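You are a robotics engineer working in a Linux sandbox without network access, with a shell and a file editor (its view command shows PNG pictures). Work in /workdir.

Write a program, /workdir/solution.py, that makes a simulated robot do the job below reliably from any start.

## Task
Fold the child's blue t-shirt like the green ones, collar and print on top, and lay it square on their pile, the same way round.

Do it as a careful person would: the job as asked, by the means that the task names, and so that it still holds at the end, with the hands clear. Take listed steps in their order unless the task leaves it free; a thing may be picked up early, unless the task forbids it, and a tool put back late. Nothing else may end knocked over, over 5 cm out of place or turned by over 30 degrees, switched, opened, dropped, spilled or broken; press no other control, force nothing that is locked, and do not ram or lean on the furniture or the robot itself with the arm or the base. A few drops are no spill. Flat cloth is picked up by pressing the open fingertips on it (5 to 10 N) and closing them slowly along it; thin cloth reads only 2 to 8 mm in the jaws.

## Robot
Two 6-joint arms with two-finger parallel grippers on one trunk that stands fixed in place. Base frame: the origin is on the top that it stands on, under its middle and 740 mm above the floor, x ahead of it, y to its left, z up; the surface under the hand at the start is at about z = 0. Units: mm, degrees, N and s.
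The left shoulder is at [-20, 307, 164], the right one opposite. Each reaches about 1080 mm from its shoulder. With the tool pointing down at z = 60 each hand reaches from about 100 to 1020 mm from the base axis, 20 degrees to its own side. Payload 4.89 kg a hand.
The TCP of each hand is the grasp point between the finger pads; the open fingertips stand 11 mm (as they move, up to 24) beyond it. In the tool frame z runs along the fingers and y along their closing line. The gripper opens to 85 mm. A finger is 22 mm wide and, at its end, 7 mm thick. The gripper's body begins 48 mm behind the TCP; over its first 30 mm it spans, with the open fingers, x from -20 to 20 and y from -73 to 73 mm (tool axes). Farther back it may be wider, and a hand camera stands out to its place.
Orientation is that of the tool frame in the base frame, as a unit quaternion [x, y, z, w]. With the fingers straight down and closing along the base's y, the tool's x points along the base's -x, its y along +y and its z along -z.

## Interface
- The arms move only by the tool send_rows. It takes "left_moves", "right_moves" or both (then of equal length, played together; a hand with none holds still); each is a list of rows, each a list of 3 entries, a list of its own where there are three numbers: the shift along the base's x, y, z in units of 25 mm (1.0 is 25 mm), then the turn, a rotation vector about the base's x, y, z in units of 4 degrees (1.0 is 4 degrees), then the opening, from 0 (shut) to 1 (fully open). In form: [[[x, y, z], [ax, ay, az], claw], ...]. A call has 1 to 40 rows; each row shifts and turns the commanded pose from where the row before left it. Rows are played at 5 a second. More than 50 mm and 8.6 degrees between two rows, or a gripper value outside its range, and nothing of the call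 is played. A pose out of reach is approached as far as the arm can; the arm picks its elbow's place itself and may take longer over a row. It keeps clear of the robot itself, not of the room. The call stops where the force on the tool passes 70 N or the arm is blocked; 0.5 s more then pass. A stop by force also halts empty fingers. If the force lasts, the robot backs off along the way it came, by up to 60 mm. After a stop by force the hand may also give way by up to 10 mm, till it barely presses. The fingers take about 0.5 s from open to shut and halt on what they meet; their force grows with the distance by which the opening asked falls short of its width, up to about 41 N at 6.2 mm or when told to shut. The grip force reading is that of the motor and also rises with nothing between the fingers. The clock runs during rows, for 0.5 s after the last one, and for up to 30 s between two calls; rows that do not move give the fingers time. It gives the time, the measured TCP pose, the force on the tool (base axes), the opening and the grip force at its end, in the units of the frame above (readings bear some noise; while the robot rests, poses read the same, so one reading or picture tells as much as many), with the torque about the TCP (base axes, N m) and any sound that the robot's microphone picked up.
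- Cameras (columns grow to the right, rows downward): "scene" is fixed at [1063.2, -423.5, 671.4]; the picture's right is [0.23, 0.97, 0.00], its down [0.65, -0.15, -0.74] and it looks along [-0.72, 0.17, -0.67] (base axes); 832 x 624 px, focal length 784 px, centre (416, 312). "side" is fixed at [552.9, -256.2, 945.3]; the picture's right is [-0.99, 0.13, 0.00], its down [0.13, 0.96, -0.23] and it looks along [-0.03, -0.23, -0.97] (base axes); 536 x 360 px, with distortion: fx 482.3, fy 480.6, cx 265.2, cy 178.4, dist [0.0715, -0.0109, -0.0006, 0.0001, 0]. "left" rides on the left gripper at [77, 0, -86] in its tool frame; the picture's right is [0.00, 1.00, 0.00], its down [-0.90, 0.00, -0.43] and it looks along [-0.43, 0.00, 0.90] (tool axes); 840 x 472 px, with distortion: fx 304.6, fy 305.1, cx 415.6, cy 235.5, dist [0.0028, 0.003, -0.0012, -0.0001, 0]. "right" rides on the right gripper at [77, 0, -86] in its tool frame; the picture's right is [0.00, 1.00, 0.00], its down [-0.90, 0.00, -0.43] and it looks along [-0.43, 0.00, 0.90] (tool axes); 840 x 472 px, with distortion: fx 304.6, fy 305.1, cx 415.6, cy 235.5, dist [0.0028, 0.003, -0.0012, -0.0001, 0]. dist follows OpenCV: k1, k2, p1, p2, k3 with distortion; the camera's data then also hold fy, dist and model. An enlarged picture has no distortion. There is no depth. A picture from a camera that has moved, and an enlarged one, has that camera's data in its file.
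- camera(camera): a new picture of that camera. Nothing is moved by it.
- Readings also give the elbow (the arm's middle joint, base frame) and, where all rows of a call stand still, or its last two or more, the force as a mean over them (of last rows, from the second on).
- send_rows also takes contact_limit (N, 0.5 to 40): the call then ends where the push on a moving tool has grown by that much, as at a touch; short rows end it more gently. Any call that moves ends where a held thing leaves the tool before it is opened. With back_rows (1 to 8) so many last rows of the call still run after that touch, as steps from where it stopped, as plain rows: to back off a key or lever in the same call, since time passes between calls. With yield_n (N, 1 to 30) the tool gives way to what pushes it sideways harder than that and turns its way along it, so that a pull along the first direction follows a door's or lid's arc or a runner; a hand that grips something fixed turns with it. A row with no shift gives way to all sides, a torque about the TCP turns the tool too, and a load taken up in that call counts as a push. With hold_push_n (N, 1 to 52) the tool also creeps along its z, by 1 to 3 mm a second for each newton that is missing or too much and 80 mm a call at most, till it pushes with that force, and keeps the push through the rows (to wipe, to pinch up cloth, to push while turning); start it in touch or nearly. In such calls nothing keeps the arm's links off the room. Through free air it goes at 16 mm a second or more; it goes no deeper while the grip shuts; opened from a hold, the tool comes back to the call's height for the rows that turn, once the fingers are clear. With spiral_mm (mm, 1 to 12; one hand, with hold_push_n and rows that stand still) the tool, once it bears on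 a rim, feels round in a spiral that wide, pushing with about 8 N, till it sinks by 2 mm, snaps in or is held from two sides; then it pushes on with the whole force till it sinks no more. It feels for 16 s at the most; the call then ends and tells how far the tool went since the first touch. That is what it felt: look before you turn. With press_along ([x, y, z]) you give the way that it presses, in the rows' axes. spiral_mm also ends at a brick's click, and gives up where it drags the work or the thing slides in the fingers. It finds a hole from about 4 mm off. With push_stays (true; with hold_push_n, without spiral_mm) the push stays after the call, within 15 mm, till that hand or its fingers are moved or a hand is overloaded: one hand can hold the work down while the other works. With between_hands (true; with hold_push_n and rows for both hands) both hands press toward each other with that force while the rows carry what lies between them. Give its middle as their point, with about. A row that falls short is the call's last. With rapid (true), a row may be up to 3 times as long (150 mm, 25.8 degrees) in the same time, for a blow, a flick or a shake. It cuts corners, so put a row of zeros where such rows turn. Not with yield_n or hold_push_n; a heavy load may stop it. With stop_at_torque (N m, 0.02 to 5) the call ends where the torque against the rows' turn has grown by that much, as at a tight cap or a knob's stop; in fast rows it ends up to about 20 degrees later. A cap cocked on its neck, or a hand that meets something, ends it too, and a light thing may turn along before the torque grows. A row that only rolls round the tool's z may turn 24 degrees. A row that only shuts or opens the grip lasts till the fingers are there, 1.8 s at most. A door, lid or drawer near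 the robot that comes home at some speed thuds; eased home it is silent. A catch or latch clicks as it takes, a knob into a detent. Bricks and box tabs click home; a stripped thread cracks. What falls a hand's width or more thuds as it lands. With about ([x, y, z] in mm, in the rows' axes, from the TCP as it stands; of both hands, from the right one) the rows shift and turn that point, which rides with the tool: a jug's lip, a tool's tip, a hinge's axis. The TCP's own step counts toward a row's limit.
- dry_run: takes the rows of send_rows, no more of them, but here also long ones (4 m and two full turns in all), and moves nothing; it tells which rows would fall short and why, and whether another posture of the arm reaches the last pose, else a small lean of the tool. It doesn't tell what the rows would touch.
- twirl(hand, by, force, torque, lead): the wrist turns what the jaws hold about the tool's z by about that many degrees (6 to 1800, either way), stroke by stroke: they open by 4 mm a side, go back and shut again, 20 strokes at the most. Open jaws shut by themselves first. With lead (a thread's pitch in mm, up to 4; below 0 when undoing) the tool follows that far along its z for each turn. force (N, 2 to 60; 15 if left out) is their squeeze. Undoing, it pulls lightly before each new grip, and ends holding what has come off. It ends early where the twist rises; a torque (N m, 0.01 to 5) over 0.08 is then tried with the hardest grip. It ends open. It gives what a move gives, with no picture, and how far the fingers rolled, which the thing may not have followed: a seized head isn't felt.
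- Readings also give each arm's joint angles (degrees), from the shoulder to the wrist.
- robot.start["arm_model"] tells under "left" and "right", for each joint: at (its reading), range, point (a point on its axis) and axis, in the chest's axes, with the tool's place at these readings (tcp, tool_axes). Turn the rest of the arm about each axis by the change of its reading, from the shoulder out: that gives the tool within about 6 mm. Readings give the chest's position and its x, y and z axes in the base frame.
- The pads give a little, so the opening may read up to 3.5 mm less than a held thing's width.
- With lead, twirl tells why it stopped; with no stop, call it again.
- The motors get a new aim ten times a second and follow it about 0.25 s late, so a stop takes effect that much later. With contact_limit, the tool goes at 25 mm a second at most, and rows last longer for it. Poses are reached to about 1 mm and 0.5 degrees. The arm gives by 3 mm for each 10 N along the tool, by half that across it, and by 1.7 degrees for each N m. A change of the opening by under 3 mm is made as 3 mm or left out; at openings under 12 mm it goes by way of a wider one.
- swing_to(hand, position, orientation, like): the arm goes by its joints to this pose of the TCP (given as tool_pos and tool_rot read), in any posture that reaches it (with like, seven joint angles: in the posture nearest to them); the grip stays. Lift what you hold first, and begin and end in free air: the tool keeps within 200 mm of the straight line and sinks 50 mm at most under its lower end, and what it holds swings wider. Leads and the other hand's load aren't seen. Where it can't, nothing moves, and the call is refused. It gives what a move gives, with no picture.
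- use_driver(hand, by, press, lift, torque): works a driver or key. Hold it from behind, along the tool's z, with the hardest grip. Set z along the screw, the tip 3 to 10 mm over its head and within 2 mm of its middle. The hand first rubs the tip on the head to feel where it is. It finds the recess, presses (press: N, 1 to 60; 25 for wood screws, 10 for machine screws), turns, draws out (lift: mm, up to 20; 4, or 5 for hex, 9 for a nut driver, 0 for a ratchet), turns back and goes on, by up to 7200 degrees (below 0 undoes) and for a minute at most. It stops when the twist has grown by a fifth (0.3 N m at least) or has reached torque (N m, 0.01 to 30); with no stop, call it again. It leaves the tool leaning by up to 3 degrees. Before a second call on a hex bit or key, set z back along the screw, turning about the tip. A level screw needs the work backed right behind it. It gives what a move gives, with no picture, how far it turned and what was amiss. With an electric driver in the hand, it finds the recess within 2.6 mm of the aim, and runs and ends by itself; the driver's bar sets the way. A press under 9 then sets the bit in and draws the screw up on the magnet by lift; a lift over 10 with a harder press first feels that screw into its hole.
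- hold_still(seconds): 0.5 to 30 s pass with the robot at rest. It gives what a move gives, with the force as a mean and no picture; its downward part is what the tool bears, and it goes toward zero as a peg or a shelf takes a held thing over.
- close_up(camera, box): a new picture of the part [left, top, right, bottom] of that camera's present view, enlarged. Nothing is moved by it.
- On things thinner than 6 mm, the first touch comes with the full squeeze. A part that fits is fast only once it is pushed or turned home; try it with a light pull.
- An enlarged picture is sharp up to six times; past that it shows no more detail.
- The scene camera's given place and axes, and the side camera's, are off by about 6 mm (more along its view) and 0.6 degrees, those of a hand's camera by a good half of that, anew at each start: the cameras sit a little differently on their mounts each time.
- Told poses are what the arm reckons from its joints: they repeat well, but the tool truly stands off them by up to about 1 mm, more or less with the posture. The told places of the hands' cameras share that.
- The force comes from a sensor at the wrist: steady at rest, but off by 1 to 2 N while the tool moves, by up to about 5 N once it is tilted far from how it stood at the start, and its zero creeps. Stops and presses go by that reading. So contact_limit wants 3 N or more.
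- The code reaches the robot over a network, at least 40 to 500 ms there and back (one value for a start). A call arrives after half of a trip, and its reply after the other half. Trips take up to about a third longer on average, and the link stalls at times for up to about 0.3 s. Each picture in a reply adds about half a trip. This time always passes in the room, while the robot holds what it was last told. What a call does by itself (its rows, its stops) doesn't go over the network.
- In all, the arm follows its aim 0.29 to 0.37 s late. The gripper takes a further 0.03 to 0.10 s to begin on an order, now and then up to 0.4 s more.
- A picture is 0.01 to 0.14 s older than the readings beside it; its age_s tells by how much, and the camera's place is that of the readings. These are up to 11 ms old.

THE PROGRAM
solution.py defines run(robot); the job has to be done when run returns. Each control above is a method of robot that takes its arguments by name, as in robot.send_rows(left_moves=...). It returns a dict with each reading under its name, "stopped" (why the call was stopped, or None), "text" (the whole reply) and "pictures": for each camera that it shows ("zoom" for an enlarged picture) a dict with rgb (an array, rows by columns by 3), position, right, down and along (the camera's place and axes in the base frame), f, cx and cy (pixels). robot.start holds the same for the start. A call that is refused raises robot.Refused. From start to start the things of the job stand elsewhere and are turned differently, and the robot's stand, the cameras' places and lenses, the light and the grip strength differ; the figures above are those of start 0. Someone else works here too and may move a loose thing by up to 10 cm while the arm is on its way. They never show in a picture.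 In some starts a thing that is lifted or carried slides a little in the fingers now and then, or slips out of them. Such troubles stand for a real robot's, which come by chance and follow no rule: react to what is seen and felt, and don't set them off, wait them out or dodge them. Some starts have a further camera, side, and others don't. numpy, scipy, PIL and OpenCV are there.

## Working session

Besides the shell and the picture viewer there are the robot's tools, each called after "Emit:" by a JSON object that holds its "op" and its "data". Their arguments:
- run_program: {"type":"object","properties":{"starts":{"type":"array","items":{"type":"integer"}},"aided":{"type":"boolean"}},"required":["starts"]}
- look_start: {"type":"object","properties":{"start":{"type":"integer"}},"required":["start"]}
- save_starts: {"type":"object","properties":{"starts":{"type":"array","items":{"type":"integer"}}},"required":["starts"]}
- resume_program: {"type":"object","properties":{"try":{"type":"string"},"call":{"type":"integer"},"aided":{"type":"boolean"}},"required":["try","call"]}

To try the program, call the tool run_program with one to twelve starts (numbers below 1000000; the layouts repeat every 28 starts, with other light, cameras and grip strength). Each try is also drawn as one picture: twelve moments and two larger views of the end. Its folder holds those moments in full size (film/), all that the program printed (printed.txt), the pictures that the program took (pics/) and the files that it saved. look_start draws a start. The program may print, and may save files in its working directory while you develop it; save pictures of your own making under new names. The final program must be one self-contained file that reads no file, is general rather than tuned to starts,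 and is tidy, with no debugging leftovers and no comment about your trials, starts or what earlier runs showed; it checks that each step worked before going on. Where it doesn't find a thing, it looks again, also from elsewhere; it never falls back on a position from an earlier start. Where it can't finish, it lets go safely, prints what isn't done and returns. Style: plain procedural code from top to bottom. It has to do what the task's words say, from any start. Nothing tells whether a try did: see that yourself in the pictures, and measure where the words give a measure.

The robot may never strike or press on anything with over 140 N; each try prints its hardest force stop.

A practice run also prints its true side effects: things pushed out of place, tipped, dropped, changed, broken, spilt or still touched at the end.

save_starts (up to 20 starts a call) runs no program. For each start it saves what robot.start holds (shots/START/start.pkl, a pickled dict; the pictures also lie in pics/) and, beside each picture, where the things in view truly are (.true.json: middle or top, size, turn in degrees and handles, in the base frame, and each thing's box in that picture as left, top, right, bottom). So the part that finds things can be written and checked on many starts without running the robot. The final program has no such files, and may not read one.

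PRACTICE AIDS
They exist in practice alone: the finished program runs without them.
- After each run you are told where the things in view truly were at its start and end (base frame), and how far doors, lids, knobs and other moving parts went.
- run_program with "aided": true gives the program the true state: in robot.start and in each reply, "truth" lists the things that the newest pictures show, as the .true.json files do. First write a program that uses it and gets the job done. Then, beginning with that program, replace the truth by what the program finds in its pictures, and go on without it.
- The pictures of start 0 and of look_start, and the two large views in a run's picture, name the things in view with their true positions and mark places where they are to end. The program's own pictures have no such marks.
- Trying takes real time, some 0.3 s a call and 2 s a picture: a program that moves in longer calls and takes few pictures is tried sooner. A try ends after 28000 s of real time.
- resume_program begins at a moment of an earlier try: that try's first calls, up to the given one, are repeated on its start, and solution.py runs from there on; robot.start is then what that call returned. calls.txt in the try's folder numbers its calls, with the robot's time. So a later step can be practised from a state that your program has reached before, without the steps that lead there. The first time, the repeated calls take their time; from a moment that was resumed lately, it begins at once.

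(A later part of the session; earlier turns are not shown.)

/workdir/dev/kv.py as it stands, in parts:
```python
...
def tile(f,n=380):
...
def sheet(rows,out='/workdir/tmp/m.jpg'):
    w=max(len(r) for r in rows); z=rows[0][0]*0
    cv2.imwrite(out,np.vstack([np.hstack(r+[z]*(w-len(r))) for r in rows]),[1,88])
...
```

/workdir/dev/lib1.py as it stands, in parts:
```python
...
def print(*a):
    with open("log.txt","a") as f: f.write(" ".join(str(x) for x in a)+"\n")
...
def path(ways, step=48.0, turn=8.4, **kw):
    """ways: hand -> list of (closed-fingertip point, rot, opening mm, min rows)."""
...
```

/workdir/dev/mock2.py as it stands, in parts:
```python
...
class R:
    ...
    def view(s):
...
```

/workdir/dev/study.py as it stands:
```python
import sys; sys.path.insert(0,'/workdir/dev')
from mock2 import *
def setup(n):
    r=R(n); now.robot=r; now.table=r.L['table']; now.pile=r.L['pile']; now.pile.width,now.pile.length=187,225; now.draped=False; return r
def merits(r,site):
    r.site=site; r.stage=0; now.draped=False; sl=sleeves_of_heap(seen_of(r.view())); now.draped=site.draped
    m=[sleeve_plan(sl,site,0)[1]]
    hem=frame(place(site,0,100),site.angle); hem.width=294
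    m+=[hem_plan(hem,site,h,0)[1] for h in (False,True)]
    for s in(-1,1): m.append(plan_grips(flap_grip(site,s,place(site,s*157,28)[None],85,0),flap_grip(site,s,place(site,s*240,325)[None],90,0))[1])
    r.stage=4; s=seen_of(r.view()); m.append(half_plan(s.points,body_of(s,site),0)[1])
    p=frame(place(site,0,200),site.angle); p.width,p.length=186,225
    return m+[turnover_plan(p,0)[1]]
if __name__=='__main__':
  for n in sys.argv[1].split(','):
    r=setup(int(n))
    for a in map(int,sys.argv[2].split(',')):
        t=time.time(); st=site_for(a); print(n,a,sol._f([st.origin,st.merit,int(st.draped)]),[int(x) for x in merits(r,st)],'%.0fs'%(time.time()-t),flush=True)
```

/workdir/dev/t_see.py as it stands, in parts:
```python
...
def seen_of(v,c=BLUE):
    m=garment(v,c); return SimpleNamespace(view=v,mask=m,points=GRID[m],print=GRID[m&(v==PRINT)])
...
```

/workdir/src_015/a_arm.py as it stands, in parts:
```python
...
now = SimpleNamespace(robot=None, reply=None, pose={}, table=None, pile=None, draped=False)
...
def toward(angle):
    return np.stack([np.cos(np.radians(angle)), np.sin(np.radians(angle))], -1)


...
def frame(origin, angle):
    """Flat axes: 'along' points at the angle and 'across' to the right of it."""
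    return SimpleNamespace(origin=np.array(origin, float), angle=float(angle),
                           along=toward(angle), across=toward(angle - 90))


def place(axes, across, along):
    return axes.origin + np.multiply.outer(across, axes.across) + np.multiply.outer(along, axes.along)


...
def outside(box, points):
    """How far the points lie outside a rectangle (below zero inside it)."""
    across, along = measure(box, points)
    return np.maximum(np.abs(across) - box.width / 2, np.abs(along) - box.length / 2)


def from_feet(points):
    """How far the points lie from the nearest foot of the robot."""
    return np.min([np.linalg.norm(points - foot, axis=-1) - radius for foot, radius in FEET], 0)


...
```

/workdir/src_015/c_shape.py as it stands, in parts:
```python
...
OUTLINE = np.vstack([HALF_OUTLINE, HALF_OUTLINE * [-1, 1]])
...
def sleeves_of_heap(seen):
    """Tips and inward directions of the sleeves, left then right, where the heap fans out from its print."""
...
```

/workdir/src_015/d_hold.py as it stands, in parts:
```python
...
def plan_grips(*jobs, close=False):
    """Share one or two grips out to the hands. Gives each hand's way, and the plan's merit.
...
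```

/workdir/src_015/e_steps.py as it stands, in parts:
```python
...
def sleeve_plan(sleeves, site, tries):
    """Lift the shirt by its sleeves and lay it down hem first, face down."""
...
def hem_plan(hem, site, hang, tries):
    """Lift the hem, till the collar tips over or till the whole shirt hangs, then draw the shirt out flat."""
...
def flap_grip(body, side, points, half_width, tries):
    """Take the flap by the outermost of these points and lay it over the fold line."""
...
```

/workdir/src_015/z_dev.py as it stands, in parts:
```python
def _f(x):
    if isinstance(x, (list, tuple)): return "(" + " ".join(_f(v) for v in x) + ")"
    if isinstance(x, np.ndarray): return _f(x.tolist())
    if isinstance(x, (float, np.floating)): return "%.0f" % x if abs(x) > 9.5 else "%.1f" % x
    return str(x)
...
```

View /workdir/tmp/m.jpg

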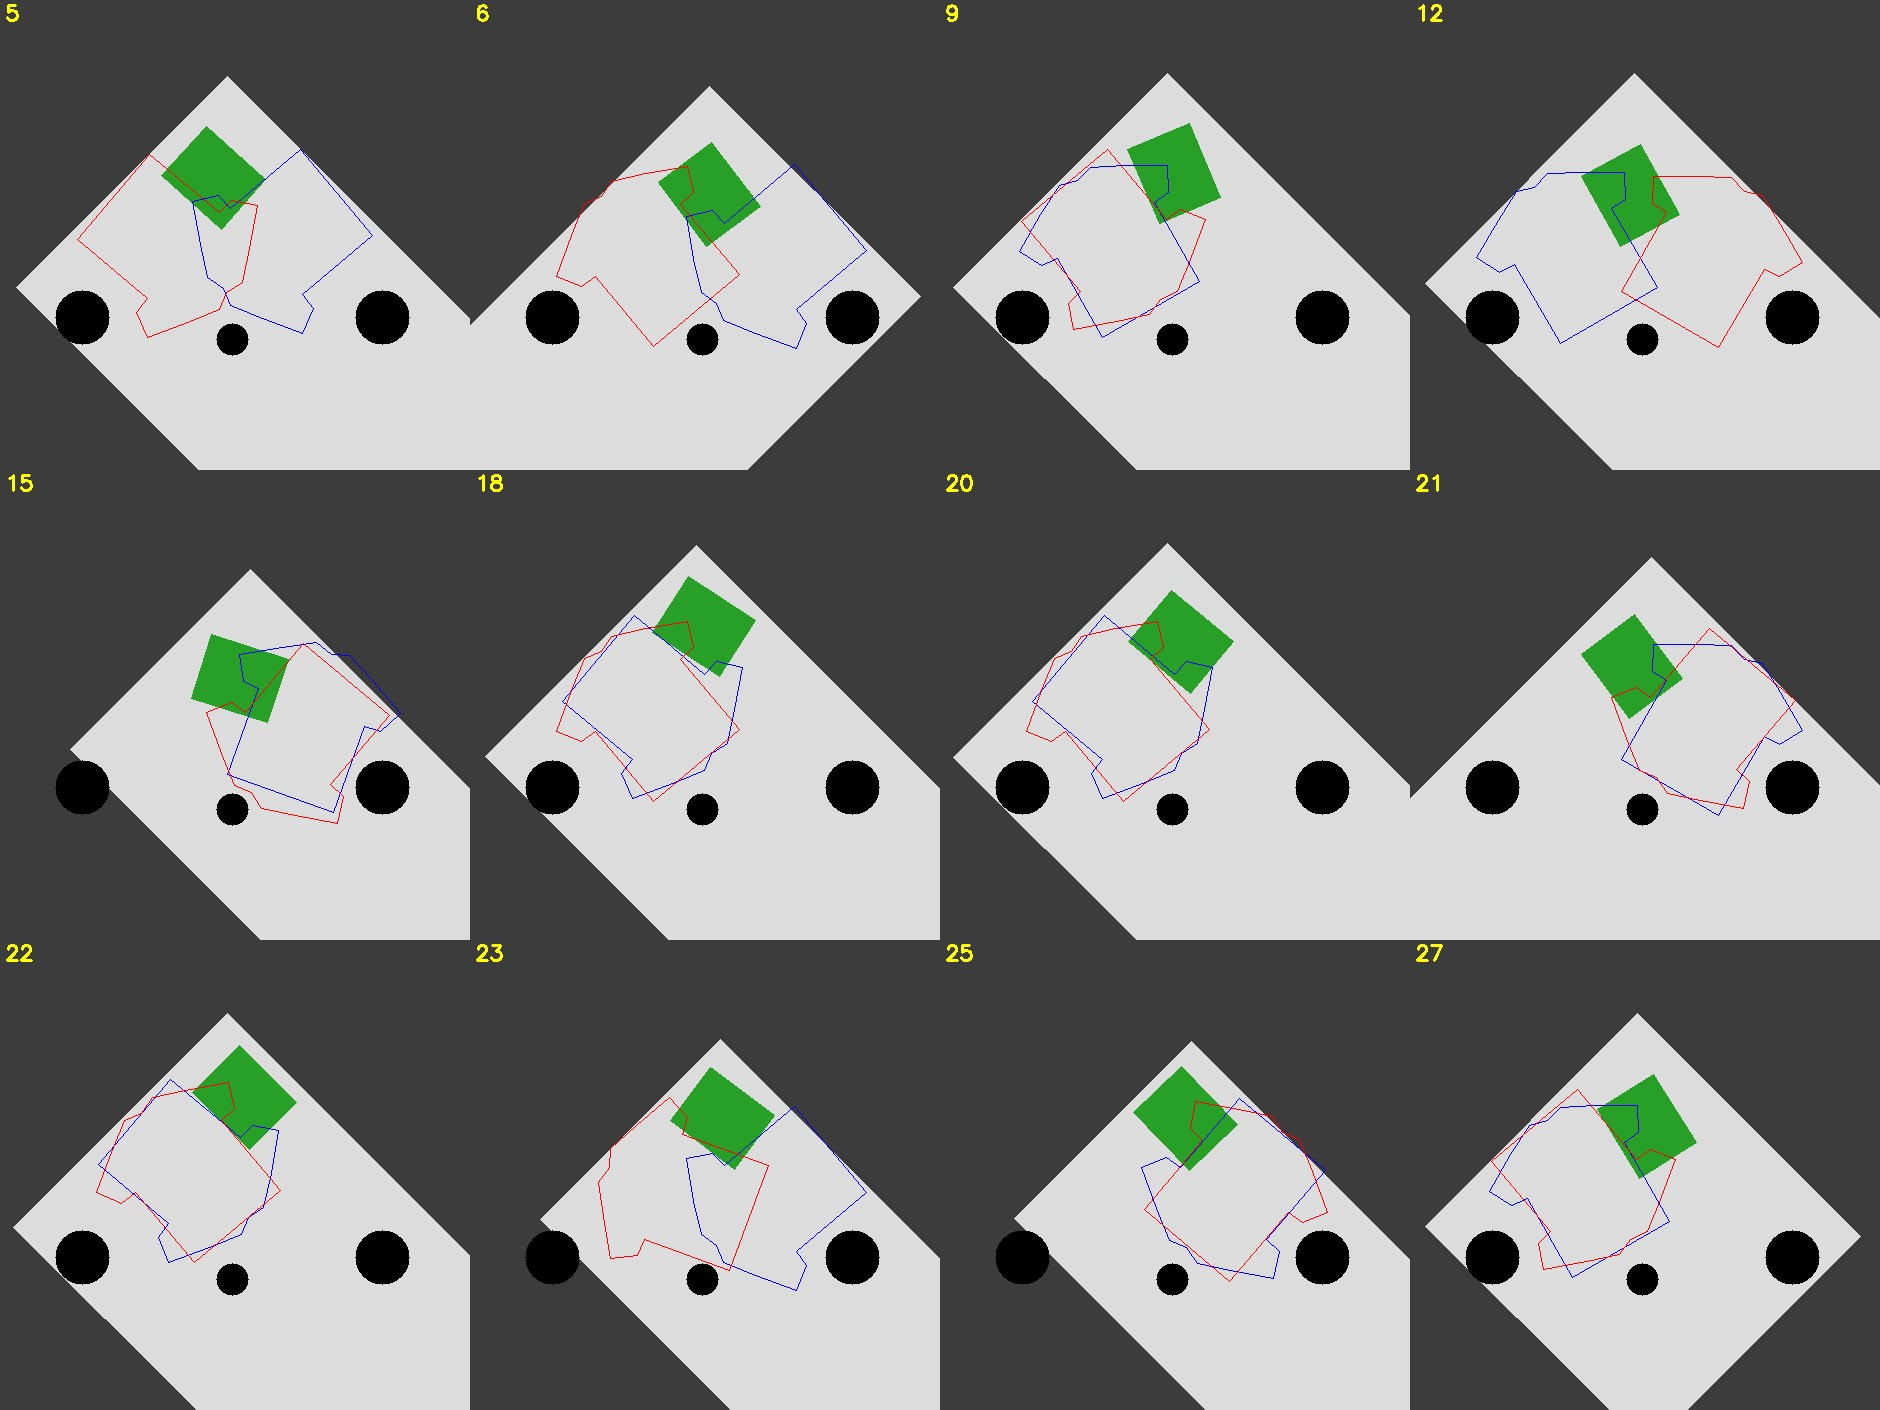

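```bash
cd /workdir; export OMP_NUM_THREADS=1 OPENBLAS_NUM_THREADS=1; cat > dev/siteB2.py <<'E'
import sys; sys.path.insert(0,'/workdir/dev')
from study import *
STR=np.array([(u,v) for u in(-90,-45,0,45,90) for v in range(0,400,35)],float)
def best(angle,upto):
    mid=np.stack(np.meshgrid(np.arange(100,620,5.),np.arange(-300,301,5.)),-1).reshape(-1,2)
    axes=frame(-212*toward(angle),angle)
    cloth=mid[:,None]+place(axes,*OUTLINE.T); strip=mid[:,None]+place(axes,*STR[STR[:,1]<=upto].T)
    t=-outside(now.table,cloth).max(1); f=from_feet(cloth).min(1); p=outside(now.pile,strip).min(1)
    m=np.min([t+15,f-40,p-20],0); i=m.argmax(); s=frame(mid[i]+axes.origin,angle); s.draped=True
    return m[i],s,(int(t[i]),int(f[i]),int(p[i]))
def mer(r,site):
    r.site=site; r.stage=0; now.draped=False; sl=sleeves_of_heap(seen_of(r.view())); now.draped=True
    m=[sleeve_plan(sl,site,0)[1]]
    hem=frame(place(site,0,110),site.angle); hem.width=300
    m+=[hem_plan(hem,site,h,0)[1] for h in (False,True)]
    for s in(-1,1): m.append(plan_grips(flap_grip(site,s,place(site,s*140,28)[None],85,0),flap_grip(site,s,place(site,s*190,300)[None],90,0))[1])
    return [int(x) for x in m]
for n in map(int,sys.argv[1].split(',')):
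    r=setup(n)
    for upto in (400,245):
        res=sorted([best(a,upto) for a in range(-50,51,10)],key=lambda x:-x[0])
        for x in res[:3]:
            try: m=mer(r,x[1])
            except Exception as e: m=str(e)[:30]
            print(n,upto,int(x[1].angle),sol._f(x[1].origin),int(x[0]),x[2],m,flush=True)
E
(python dev/siteB2.py 5,6,9,12,15 > tmp/s1.txt 2>&1 & python dev/siteB2.py 18,20,21,23,25 > tmp/s2.txt 2>&1; wait); cat tmp/s1.txt tmp/s2.txt
```

```text
5 400 -30 (91 -34) 11 (-1, 52, 31) [-9, 11, 12, 15, 14]
5 400 -40 (133 11) 10 (-3, 50, 30) [7, 14, 14, 16, 9]
5 400 -20 (66 -87) 8 (-4, 48, 34) [-2, 7, 10, 15, 7]
5 245 50 (154 -242) 37 (22, 79, 57) [14, -6, -6, 14, 12]
5 245 -50 (124 282) 29 (33, 73, 49) [13, -56, -12, 9, 7]
5 245 -40 (108 246) 26 (13, 69, 46) [14, 1, 10, 9, 13]
6 400 40 (83 19) 0 (-12, 39, 47) [-121, 2, 2, -14, 14]
6 400 30 (76 39) -3 (-18, 40, 20) [-23, 12, 12, 5, 14]
6 400 -30 (51 -104) -5 (-16, 34, 14) [-222, -16, -56, 14, -4]
6 245 -50 (129 252) 20 (9, 60, 41) [12, -70, -27, 11, 13]
6 245 50 (109 -297) 12 (21, 53, 32) [-207, -49, -44, 9, 7]
6 245 40 (88 -256) 11 (8, 51, 33) [4, -86, -86, 13, 8]
9 400 20 (76 97) 20 (5, 60, 43) [-17, 7, 10, 6, 15]
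9 400 30 (86 59) 19 (8, 59, 45) [-37, 7, 8, 12, 15]
9 400 40 (113 29) 17 (6, 58, 37) [-34, 1, 1, -2, 14]
9 245 -50 (139 287) 35 (25, 76, 55) [9, -44, -44, 10, 7]
9 245 50 (124 -282) 30 (21, 73, 50) [-48, -56, 0, 9, 9]
9 245 -40 (108 241) 27 (23, 67, 48) [9, 2, 7, 9, 13]
12 400 30 (71 94) 13 (0, 55, 33) [-121, -3, -11, 4, 15]
12 400 -30 (61 -74) 6 (-8, 50, 27) [-115, 8, -4, 14, 2]
12 400 -20 (46 -122) 0 (-14, 40, 23) [-127, 1, -12, 14, 5]
12 245 50 (119 -287) 24 (15, 66, 44) [-84, -54, -37, 8, 8]
12 245 40 (98 -241) 18 (6, 58, 38) [7, -29, -29, 13, 8]
12 245 30 (71 94) 13 (0, 55, 33) [-121, -3, -11, 4, 15]
15 400 -30 (51 -104) -8 (-22, 34, 11) [-222, -16, -56, 14, -4]
15 400 -20 (31 -127) -10 (-7, 29, 9) [-151, -1, -49, 14, 7]
15 400 -40 (88 -79) -22 (-34, 17, -2) [-250, -12, -12, 14, -73]
15 245 -50 (79 272) -2 (-17, 38, 24) [-46, -64, -45, 7, 11]
15 245 50 (99 -312) -3 (11, 36, 19) [-222, -39, -49, -6, 7]
15 245 -30 (51 -104) -8 (-22, 34, 11) [-222, -16, -56, 14, -4]
18 400 40 (123 19) 21 (6, 62, 46) [0, 7, 7, -2, 14]
18 400 30 (86 59) 19 (8, 59, 42) [-38, 7, 8, 12, 15]
18 400 20 (66 112) 15 (2, 55, 40) [-75, 7, 5, 6, 14]
18 245 -50 (164 247) 50 (35, 90, 74) [14, -3, -3, 12, 13]
18 245 50 (139 -262) 34 (19, 74, 62) [8, -63, -49, 12, 11]
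18 245 -40 (113 241) 32 (19, 72, 120) [13, 2, 8, 9, 13]
20 400 40 (123 19) 21 (6, 62, 50) [0, 7, 7, -2, 14]
20 400 30 (91 59) 19 (4, 63, 39) [-26, 9, 10, 11, 15]
20 400 20 (66 112) 13 (2, 55, 33) [-74, 7, 5, 6, 14]
20 245 -50 (159 257) 47 (32, 89, 69) [14, -21, -21, 12, 12]
20 245 50 (129 -277) 34 (21, 74, 54) [-45, -58, 0, 10, 9]
20 245 -40 (113 241) 32 (19, 72, 106) [14, 2, 8, 9, 13]
21 400 -30 (61 -79) 8 (-6, 49, 30) [-94, -1, 4, 14, 3]
21 400 -20 (51 -117) 3 (-8, 43, 25) [-95, 4, 3, 14, 5]
21 400 -40 (98 -34) 3 (-4, 43, 23) [-45, -1, -1, 14, -30]
21 245 50 (114 -282) 23 (28, 65, 43) [-101, -61, -38, 10, 8]
21 245 40 (98 -251) 20 (5, 61, 47) [5, -65, -65, 13, 9]
21 245 -50 (104 277) 16 (3, 57, 36) [12, -66, -47, 9, 7]
23 400 -30 (51 -89) -3 (-12, 36, 17) [-189, 2, -25, 15, 4]
23 400 -50 (69 277) -3 (-14, 36, 16) [-151, -80, -60, 6, 11]
23 400 -40 (93 -44) -6 (-13, 34, 13) [-139, -1, -2, 14, -63]
23 245 50 (114 -297) 15 (11, 55, 37) [-196, -46, -35, 7, 8]
23 245 -50 (134 197) 11 (-3, 52, 53) [3, 9, 11, 13, 11]
23 245 40 (83 -256) 8 (6, 48, 29) [0, -87, -87, 13, 8]
25 400 -40 (98 -44) -2 (-17, 38, 19) [-133, 0, 0, 14, -62]
25 400 -30 (51 -89) -3 (-12, 36, 17) [-170, 2, -25, 15, 4]
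25 400 -50 (69 282) -8 (-23, 33, 11) [-89, -80, -45, 2, 11]
25 245 50 (119 -287) 26 (15, 66, 46) [-84, -54, -37, 8, 8]
25 245 40 (93 -251) 17 (2, 57, 45) [1, -67, -67, 13, 7]
25 245 -50 (134 192) 7 (-5, 47, 41) [0, 8, 10, 14, 9]
```

```bash
cd /workdir; cat > dev/kk.py <<'E'
"""kk.py SIZE PERROW run:start:k,k,k ..."""
import sys; sys.path.insert(0,'/workdir/dev')
from kv import *
n=int(sys.argv[1]); W=int(sys.argv[2]); t=[]
for a in sys.argv[3:]:
    run,s,ks=a.split(':')
    for k in ks.split(','): t.append(tile(glob.glob(f'/workdir/runs/{run}_start{s}/k_{int(k):03d}_*.pkl')[0],n))
sheet([t[i:i+W] for i in range(0,len(t),W)])
E
python dev/kk.py 470 4 015:20:12,16,22,25 015:9:12,15,18,21 015:17:14,17,20,23; grep "^beyond\|^body\|^plan" runs/015_start20/log.txt | tail -24 | cut -c1-200
```

```text
plan 15 (left (325 338 10 -78 0.0 0.0 44) (483 224 54 0.0 0.0 0.0 0.0)) (right (239 120 10 26 0.0 0.0 44) (483 -204 54 -0.0 0.0 0.0 0.0))
plan 15 (left (325 338 10 -78 0.0 0.0 44) (423 282 54 15 0.0 0.0 0.0)) (right (239 120 10 26 0.0 0.0 44) (534 -131 54 15 0.0 0.0 0.0))
plan 15 (left (325 338 10 -78 0.0 0.0 44) (274 232 54 60 0.0 0.0 0.0)) (right (239 120 10 26 0.0 0.0 44) (644 18 54 60 0.0 0.0 0.0))
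plan 15 (left (325 338 10 -78 0.0 0.0 44) (179 204 54 75 0.0 0.0 0.0)) (right (239 120 10 26 0.0 0.0 44) (592 93 54 75 0.0 0.0 0.0))
plan 15 (left (280 154 4.0 86 0.0 0.0 28) (143 154 8.0 90 0.0 0.0 0.0)) (right (261 -103 4.0 86 0.0 0.0 28) (143 -134 8.0 90 0.0 0.0 0.0))
beyond -1 71
beyond -1 141
plan 15 (right (145 165 4.0 183 0.0 0.0 28) (151 48 10 183 -0.8 15 0.0)) (left (442 257 4.0 3.2 0.0 0.0 28) (456 -3.5 52 3.2 -0.8 15 0.0))
body (124 24) 2.4
beyond -1 -11
beyond -1 -7.1
beyond 1 70
beyond 1 135
plan 16 (right (158 -121 4.0 182 0.0 0.0 28) (153 -6.3 10 182 0.6 -15 0.0)) (left (381 -126 27 92 0.0 0.0 28) (375 10 52 92 0.6 -15 0.0))
body (125 12) 1.6
beyond 1 3.4
beyond 1 23
plan 18 (left (442 -78 46 1.6 0.0 0.0 33) (442 -67 52 1.6 0.4 -15 0.0))
body (125 10) 2.3
beyond 1 1.8
beyond 1 20
plan 15 (left (129 63 5.0 -89 0.0 0.0 32) (472 72 62 -89 -35 -0.9 0.0)) (right (127 -54 5.0 91 0.0 0.0 32) (480 -45 62 91 -35 -0.9 0.0))
plan 15 (left (324 67 10 -88 0.0 0.0 36) (489 102 56 -40 -12 -15 0.0)) (right (328 -72 52 92 0.0 0.0 36) (596 12 56 140 -12 -15 0.0))
plan 15 (left (329 64 10 -84 0.1 -1.4 41) (489 101 56 -40 -11 -16 0.0)) (right (340 -44 52 96 -0.0 0.0 41) (572 32 56 140 -12 -15 0.0))
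```

View /workdir/tmp/m.jpg

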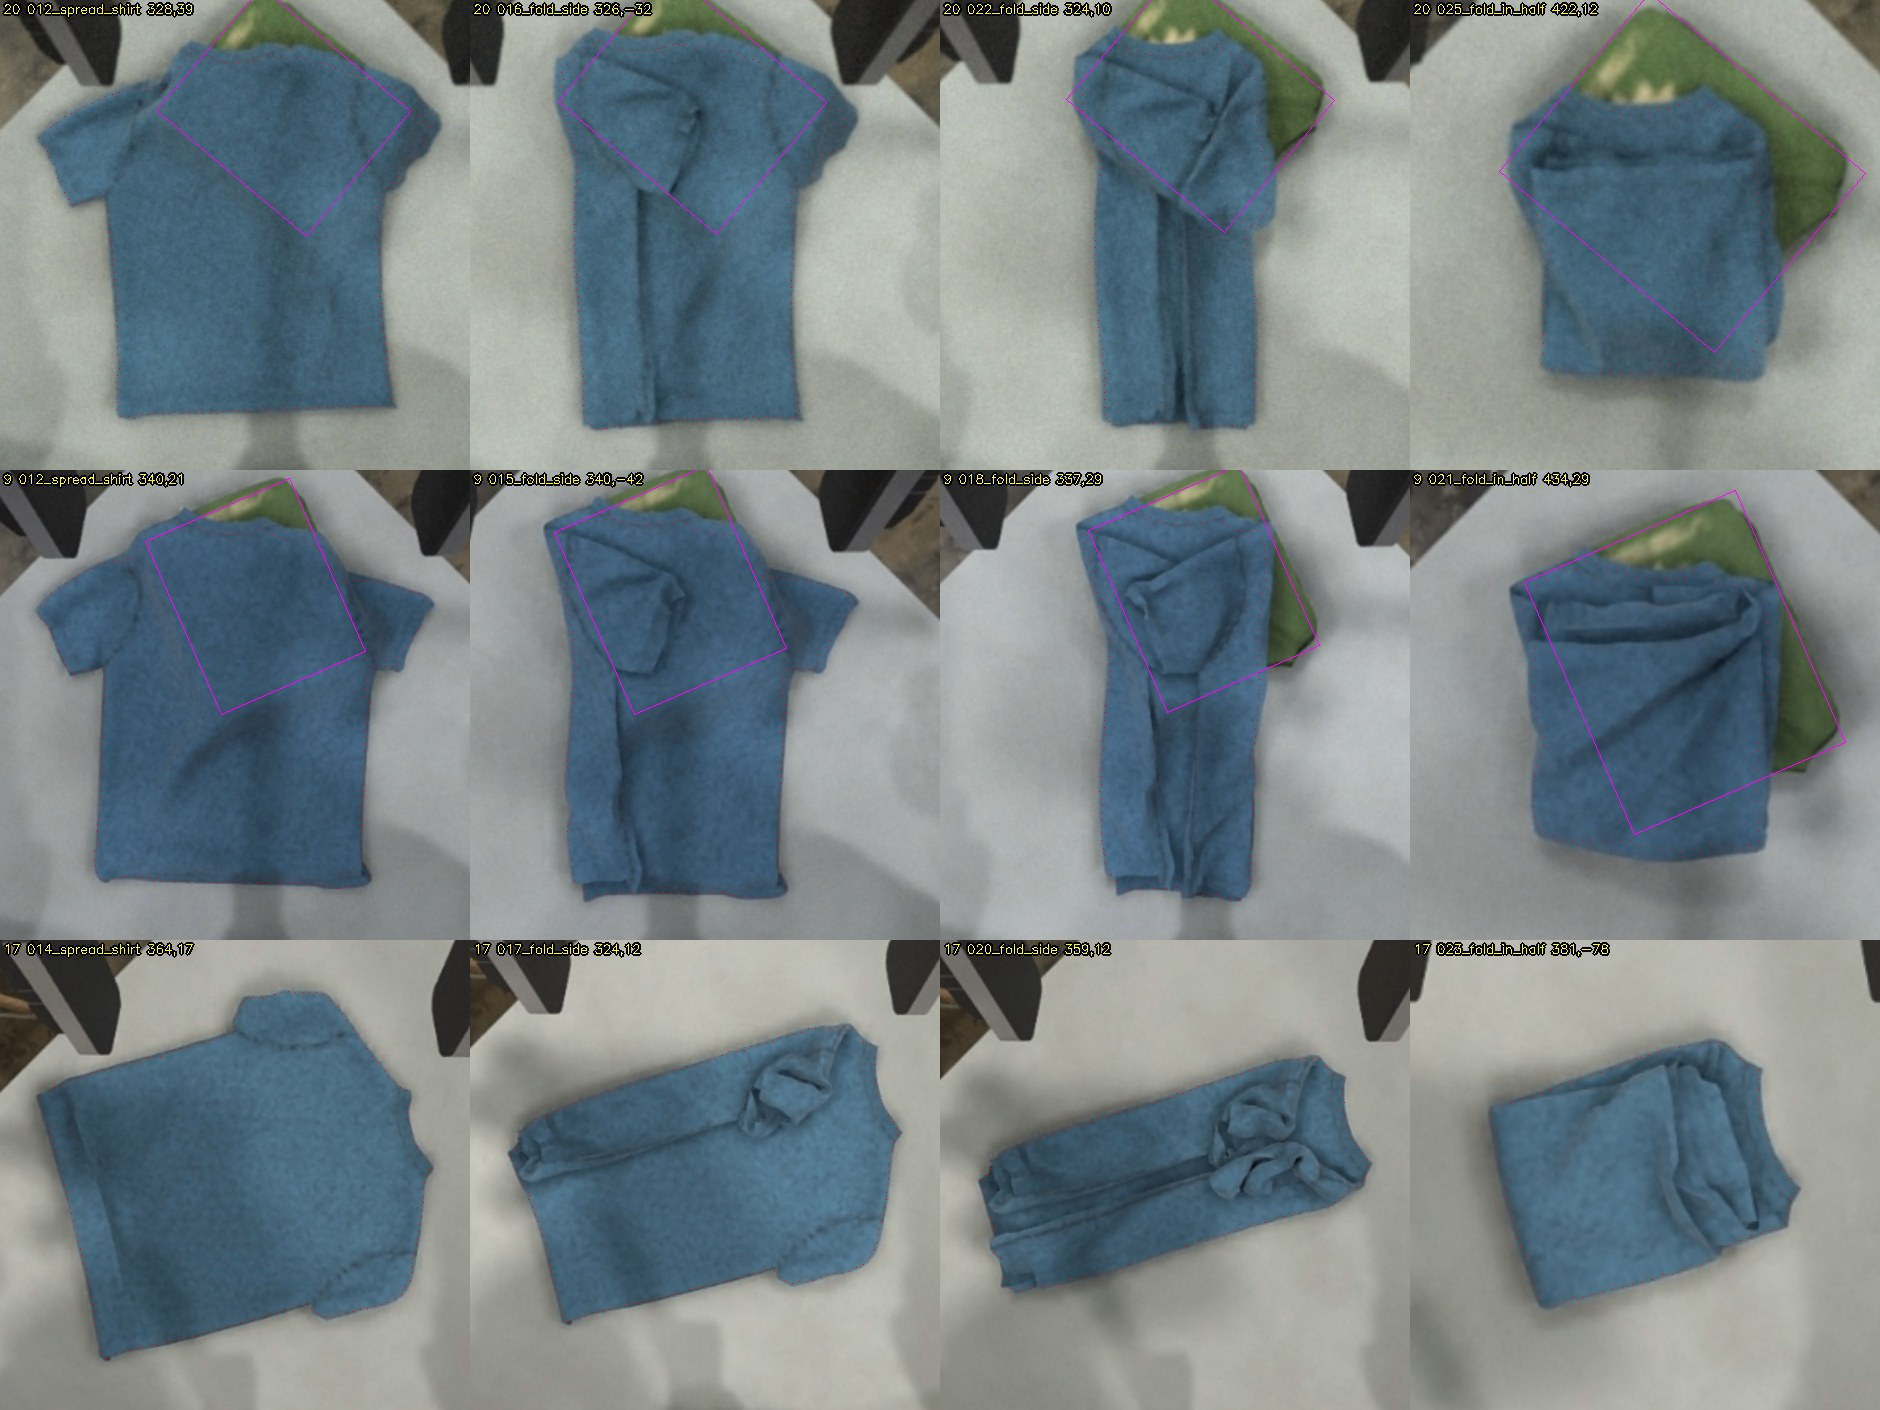

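```bash
cd /workdir; ls runs/013_start1 runs/013_start1/pics | head -60; grep -n "top\b\|VAR\|var" runs/013_start1/solution.py | head -30; for s in 1 29 57 85 113 141; do echo == $s; head -c 900 runs/013_start$s/printed.txt; done
```

```text
runs/013_start1:
calls.txt
film
film.png
log.txt
pics
printed.txt
solution.py
v_00_s1.pkl
v_01_s2.pkl
v_02_flaps.pkl
v_03_half.pkl
v_04_dragS.pkl
v_05_end.pkl
v_06_endS.pkl

runs/013_start1/pics:
000_left.json
000_left.png
000_right.json
000_right.png
000_scene.json
000_scene.png
000_side.json
000_side.png
014_right.json
014_right.png
027_right.json
027_right.png
050_right.json
050_right.png
061_right.json
061_right.png
071_scene.json
071_scene.png
075_right.json
075_right.png
076_scene.json
076_scene.png
94:def variant(robot):
132:    init(robot); var=variant(robot); print("variant",var)
147:    H,xo=[(300,150),(285,150),(300,190),(280,110),(315,130),(290,170)][var]
163:    hemfirst=var>2
171:        yh=middle(xn+60); pl,pr=np.array([end(yh+68,-1)+11,yh+68]),np.array([end(yh-68,-1)+11,yh-68]); xe=xh+[5,0,-5][var]; sg=1; t1=[30,15,30][var]
184:        if var==4:
192:            if var==5:
201:        if var!=3: C=look("flip",380,10)
202:    if var!=3:
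203:        xf=end(yc,-1); ym=middle(xf+45); p=np.array([xf+14,ym]); h,D={0:(45,150),1:(100,130),2:(70,140),4:(45,150),5:(70,140)}[var]
209:        piv=np.array([xf+172,ym]); goal=c+col*(172-L/2); via=np.array([320.,-130]) if var<3 else None
211:        for q in([via,goal] if var<3 else [goal]):
== 1
== 29
== 57
== 85
== 113
== 141
```

```bash
cd /workdir && wc -l src/*.py && cat src/a_arm.py
```

```text
  284 src/a_arm.py
  209 src/b_see.py
  114 src/c_shape.py
  173 src/d_hold.py
  257 src/e_steps.py
   32 src/z_dev.py
 1069 total
"""Fold the blue t-shirt and lay it square on the pile of green ones.

The shirt is opened out by its sleeves and laid face down by its hem. Its sides
are folded in, the collar is folded over the hem, and the folded shirt is drawn
onto the pile by its fold. Every step is followed by a look at the result.

Lengths are in mm and angles in degrees. A pose of a hand is the array
[x, y, z, yaw, lean x, lean y, opening]: x, y, z is where its shut fingertips are,
and the lean is how far the fingers point away from straight down, and whither.
"""
import itertools
import re
from types import SimpleNamespace

import cv2
import numpy as np
from scipy import ndimage
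from scipy.spatial.transform import Rotation

HANDS = ("left", "right")
SIDE = {"left": 1, "right": -1}
SHOULDER = np.array([60.0, 420.0, 164.0])
MAST = (np.array([[0, 0, 0], [-10, 0, 60.0]]), np.array([[0, 0, 60], [-120, 0, 1000.0]]),
        np.array([45.0, 20.0]))
FEET = (((0, 0), 45), ((60, 420), 78), ((60, -420), 78))
FINGERTIP = 24.0
OPEN = 85.0
TRAVEL_HEIGHT = 140.0
PARK = {hand: np.array([400, 470 * SIDE[hand], 300, 0, 0, 0, OPEN]) for hand in HANDS}

now = SimpleNamespace(robot=None, reply=None, pose={}, table=None, pile=None, draped=False)


class Unfinished(Exception):
    """The job cannot be carried further; the text says what is not done."""


# ---------------------------------------------------------------- plane geometry

def unit(vector):
    return vector / (np.linalg.norm(vector, axis=-1, keepdims=True) + 1e-9)


def toward(angle):
    return np.stack([np.cos(np.radians(angle)), np.sin(np.radians(angle))], -1)


def angle_of(vector):
    return np.degrees(np.arctan2(vector[..., 1], vector[..., 0]))


def wrap(angle):
    return (angle + 180) % 360 - 180


def frame(origin, angle):
    """Flat axes: 'along' points at the angle and 'across' to the right of it."""
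    return SimpleNamespace(origin=np.array(origin, float), angle=float(angle),
                           along=toward(angle), across=toward(angle - 90))


def place(axes, across, along):
    return axes.origin + np.multiply.outer(across, axes.across) + np.multiply.outer(along, axes.along)


def measure(axes, points):
    return (points - axes.origin) @ axes.across, (points - axes.origin) @ axes.along


def outside(box, points):
    """How far the points lie outside a rectangle (below zero inside it)."""
    across, along = measure(box, points)
    return np.maximum(np.abs(across) - box.width / 2, np.abs(along) - box.length / 2)


def from_feet(points):
    """How far the points lie from the nearest foot of the robot."""
    return np.min([np.linalg.norm(points - foot, axis=-1) - radius for foot, radius in FEET], 0)


# ---------------------------------------------------------------- model of the arms

def rotation(poses):
    lean = np.stack([poses[:, 5], -poses[:, 4], np.zeros(len(poses))], -1)
    return (Rotation.from_rotvec(lean, degrees=True)
            * Rotation.from_euler("z", poses[:, 3:4], degrees=True) * Rotation.from_quat([0, 1, 0, 0]))


def arm_shape(hand, poses):
    """The links as capsules (starts, ends, radii), the slack to the joints' ends, and the wrist's roll."""
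    mirror = np.array([1, SIDE[hand], 1])
    up = np.array([0, 0, 1.0])
    x, y, z = np.moveaxis(rotation(poses).as_matrix(), 2, 0) * mirror
    tip = poses[:, :3] * mirror
    wrist = tip - 266 * z
    radius = np.linalg.norm((wrist - SHOULDER)[:, :2], axis=1)
    heading = angle_of(wrist - SHOULDER) + np.degrees(np.arcsin(134 / np.maximum(radius, 134)))
    ahead = np.pad(toward(heading), ((0, 0), (0, 1)))
    inward = np.cross(ahead, up)
    link = unit(np.cross(inward, z))
    forearm = wrist - 100 * link - 134 * inward
    out, rise = ((forearm - SHOULDER) * ahead).sum(1), forearm[:, 2] - SHOULDER[2]
    span = np.hypot(out, rise)
    slope = np.arctan2(rise, out) + np.arccos(np.clip((425 ** 2 + span ** 2 - 392 ** 2) / (850 * span), -1, 1))
    root = np.broadcast_to(SHOULDER, tip.shape)
    elbow = root + 425 * (ahead * np.cos(slope)[:, None] + up * np.sin(slope)[:, None])
    nominal = SIDE[hand] * poses[:, 3] - heading
    roll = np.degrees(np.arctan2((np.cross(link, x) * z).sum(1), -(link * x).sum(1)))
    roll = nominal + wrap(roll - nominal)
    slack = np.min([803 - span, span - 130, radius - 160, 2 * (171 - np.abs(roll))], 0)
    jaws = poses[:, 6:7] / 2
    links = [(root - 164 * up, root + 20 * up, 65),
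             (root + 38 * inward, root + 158 * inward, 60),
             (root + 138 * inward, elbow + 138 * inward, 50),
             (elbow + 27 * inward, elbow + 147 * inward, 55),
             (elbow + 7 * inward, forearm + 7 * inward, 38),
             (forearm - 13 * inward, forearm + 127 * inward, 40),
             (wrist - 120 * link, wrist, 40),
             (wrist - 20 * z, tip - 124 * z, 42),
             (tip - 89 * z - (jaws + 18) * y, tip - 89 * z + (jaws + 18) * y, 20),
             (tip - 19 * z - jaws * y, tip - 19 * z + jaws * y, 13),
             (tip - 116 * z + 80 * x, tip - 134 * z + 60 * x, 22)]
    starts, ends, radii = zip(*links)
    return (np.stack(starts, 1) * mirror, np.stack(ends, 1) * mirror, np.array(radii, float)), slack, roll


def part(capsules, which):
    return capsules[0][..., which, :], capsules[1][..., which, :], capsules[2][which]


def gap(one, other):
    """The least distance between two sets of capsules, pose by pose."""
    u = (one[1] - one[0])[..., :, None, :]
    v = (other[1] - other[0])[..., None, :, :]
    w = one[0][..., :, None, :] - other[0][..., None, :, :]
    uu, uv, vv, uw, vw = [(a * b).sum(-1) + 1e-6 for a, b in ((u, u), (u, v), (v, v), (u, w), (v, w))]
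    s = np.clip((uv * vw - vv * uw) / (uu * vv - uv * uv + 1e-6), 0, 1)
    t = np.clip((uv * s + vw) / vv, 0, 1)
    s = np.clip((uv * t - uw) / uu, 0, 1)
    apart = np.linalg.norm(w + u * s[..., None] - v * t[..., None], axis=-1)
    return (apart - one[2][:, None] - other[2]).min((-1, -2))


def arm_room(hand, poses):
    """How much room an arm has at each pose, to its joints' ends, to itself and to the mast."""
    links, slack, _ = arm_shape(hand, poses)
    return np.min([slack, gap(part(links, slice(5, None)), part(links, slice(3))) - 34,
                   gap(part(links, slice(2, None)), MAST) - 15], 0)


def rooms(poses):
    """The room between the arms and that of each arm, pose by pose."""
    between = gap(*[arm_shape(hand, poses[hand])[0] for hand in HANDS]) - 10
    return np.array([between, *[arm_room(hand, poses[hand]) for hand in HANDS]])


def eased(hand, pose, only_toward=None):
    """The pose with the least added lean that gives the arm room, and that lean."""
    angles = np.arange(0, 360, 30) if only_toward is None else only_toward + np.array([0, 180])
    leans = np.vstack([[0, 0]] + [amount * toward(angles) for amount in range(4, 53, 4)])
    tries = np.tile(pose, (len(leans), 1))
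    tries[:, 4:6] += leans
    added = np.linalg.norm(leans, axis=1)
    best = np.argmax(np.minimum(arm_room(hand, tries), 14) - 0.3 * added)
    return tries[best], added[best]


# ---------------------------------------------------------------- moving

def finger_reach(opening):
    """How far the fingertips stand beyond the TCP at this opening."""
    return FINGERTIP - 57 + np.sqrt(57 ** 2 - max(opening / 2 - 6, 0) ** 2)


def read_pose(hand, opening):
    """The commanded pose, from the reading and from what the arm has given to the force."""
    turn = Rotation.from_quat(now.reply[hand + "_tool_rot"])
    force = np.array(now.reply[hand + "_ft_force"])
    give = force * [0.2, 0.2, 0.3] if np.linalg.norm(force) > 3 else 0
    fingers = turn.apply([0, 0, 1.0])
    lean = unit(fingers[:2]) * np.degrees(np.arccos(np.clip(-fingers[2], -1, 1)))
    upright = Rotation.from_rotvec([-lean[1], lean[0], 0], degrees=True) * turn
    pose = np.r_[now.reply[hand + "_tool_pos"] - np.asarray(give) + FINGERTIP * fingers,
                 angle_of(upright.apply([-1.0, 0, 0])), lean, opening]
    pose[3] -= 360 * SIDE[hand] * np.round(arm_shape(hand, pose[None])[2][0] / 360)
    return pose


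def sample(ways, pace=45.0):
    """Rows' poses along ways of equally many waypoints, both hands keeping step."""
    rows = {hand: [way[0]] for hand, way in ways.items()}
    for leg in range(1, len(next(iter(ways.values())))):
        steps = np.array([way[leg] - way[leg - 1] for way in ways.values()])
        count = int(np.ceil(max(np.linalg.norm(steps[:, :3], axis=1).max() / pace,
                                np.linalg.norm(steps[:, 3:6], axis=1).max() / 7.8, 1)))
        for hand, way in ways.items():
            rows[hand].extend(np.linspace(way[leg - 1], way[leg], count + 1)[1:])
    return {hand: np.array(poses) for hand, poses in rows.items()}


def holds(hand):
    return now.pose[hand][6] == 0 and now.reply[hand + "_width"] > 0.8


def move(ways, pace=45.0, **options):
    """Move the hands through these waypoints. Tells whether they got there with what they held."""
    held = [hand for hand in ways if holds(hand) and ways[hand][-1][6] == 0]
    ahead = sample({hand: [now.pose[hand], *way] for hand, way in ways.items()}, pace)
    ahead = {hand: poses[1:] for hand, poses in ahead.items()}
    for _ in range(12):
        rows = {}
        for hand, poses in ahead.items():
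            poses = np.vstack([now.pose[hand], poses[:40]])
            turns = rotation(poses)
            shifts = np.diff(poses[:, :3] - turns.apply([0, 0, FINGERTIP]), axis=0) / 25
            twists = (turns[1:] * turns[:-1].inv()).as_rotvec(degrees=True) / 4
            rows[hand + "_moves"] = [[shift.tolist(), twist.tolist(), float(np.clip(opening / OPEN, 0, 1))]
                                     for shift, twist, opening in zip(shifts, twists, poses[1:, 6])]
            now.pose[hand] = poses[-1]
        now.reply = now.robot.send_rows(**rows, **options)
        stopped, arrived = now.reply["stopped"], True
        for hand in ways:
            reached = read_pose(hand, now.pose[hand][6])
            short = np.linalg.norm(reached[:3] - now.pose[hand][:3]) > 12
            if stopped or short or "hold_push_n" in options:
                now.pose[hand] = reached
            arrived &= not short or "hold_push_n" in options
        if not all(holds(hand) for hand in held):
            return False
        if stopped and "left the tool" in stopped:
            row = re.search(r"row (\d+)", stopped)
            done = int(row.group(1)) if row else 1
            ahead = {hand: [now.pose[hand], *poses[min(done, len(poses) - 1):]] for hand, poses in ahead.items()}
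            ahead = {hand: poses[1:] for hand, poses in sample(ahead, pace + 1).items()}
        elif stopped or not arrived:
            return False
        else:
            ahead = {hand: poses[40:] for hand, poses in ahead.items()}
            if not len(next(iter(ahead.values()))):
                return True
    return False


def changed(pose, shift=(0, 0, 0), opening=None):
    return np.r_[pose[:3] + shift, pose[3:6], pose[6] if opening is None else opening]


def swing(hand, start, goal, count):
    """Waypoints from pose to pose that go round the arm's own base, above the things on the table."""
    base = SHOULDER[:2] * [1, SIDE[hand]]
    ends = np.array([start, goal])
    ends[:, 2] = np.maximum(ends[:, 2], TRAVEL_HEIGHT)
    ends[:, :2] = [[np.linalg.norm(end - base), angle_of(end - base)] for end in ends[:, :2]]
    way = np.linspace(ends[0], ends[1], count)
    way[:, :2] = base + way[:, :1] * toward(way[:, 1])
    return [start, *way, goal]


def travel(goals):
    """Bring the empty hands to these poses by a way that has room; a hand with no goal is parked."""
    goals = {hand: goals.get(hand, PARK[hand]) for hand in HANDS}
    left, right = [{hand: goals[hand]} for hand in HANDS]
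    park_left, park_right = [{hand: PARK[hand]} for hand in HANDS]
    routes = ([goals], [left, right], [right, left], [park_left, right, left], [park_right, left, right],
              [PARK, goals], [park_left, park_right, goals], [park_right, park_left, goals])
    for _ in range(3):
        best = None
        for number, route in enumerate(routes):
            ways = {hand: [now.pose[hand]] for hand in HANDS}
            for leg in route:
                count = 2 + int(max(np.linalg.norm(leg[hand][:3] - ways[hand][-1][:3]) for hand in leg) / 130)
                for hand, way in ways.items():
                    way += swing(hand, way[-1], leg[hand], count)[1:] if hand in leg else [way[-1]] * (count + 1)
            score = min(rooms(sample(ways)).min(), 20) - 0.5 * number
            if best is None or score > best[0]:
                best = score, ways
        moving = [i for i in range(1, len(best[1]["left"]))
                  if any(np.abs(way[i] - way[i - 1]).max() > 0.5 for way in best[1].values())]
        if not moving or move({hand: [way[i] for i in moving] for hand, way in best[1].items()}):
            return True
        move({hand: [changed(now.pose[hand], (0, 25 * SIDE[hand], 25))] for hand in HANDS})
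    return False
```

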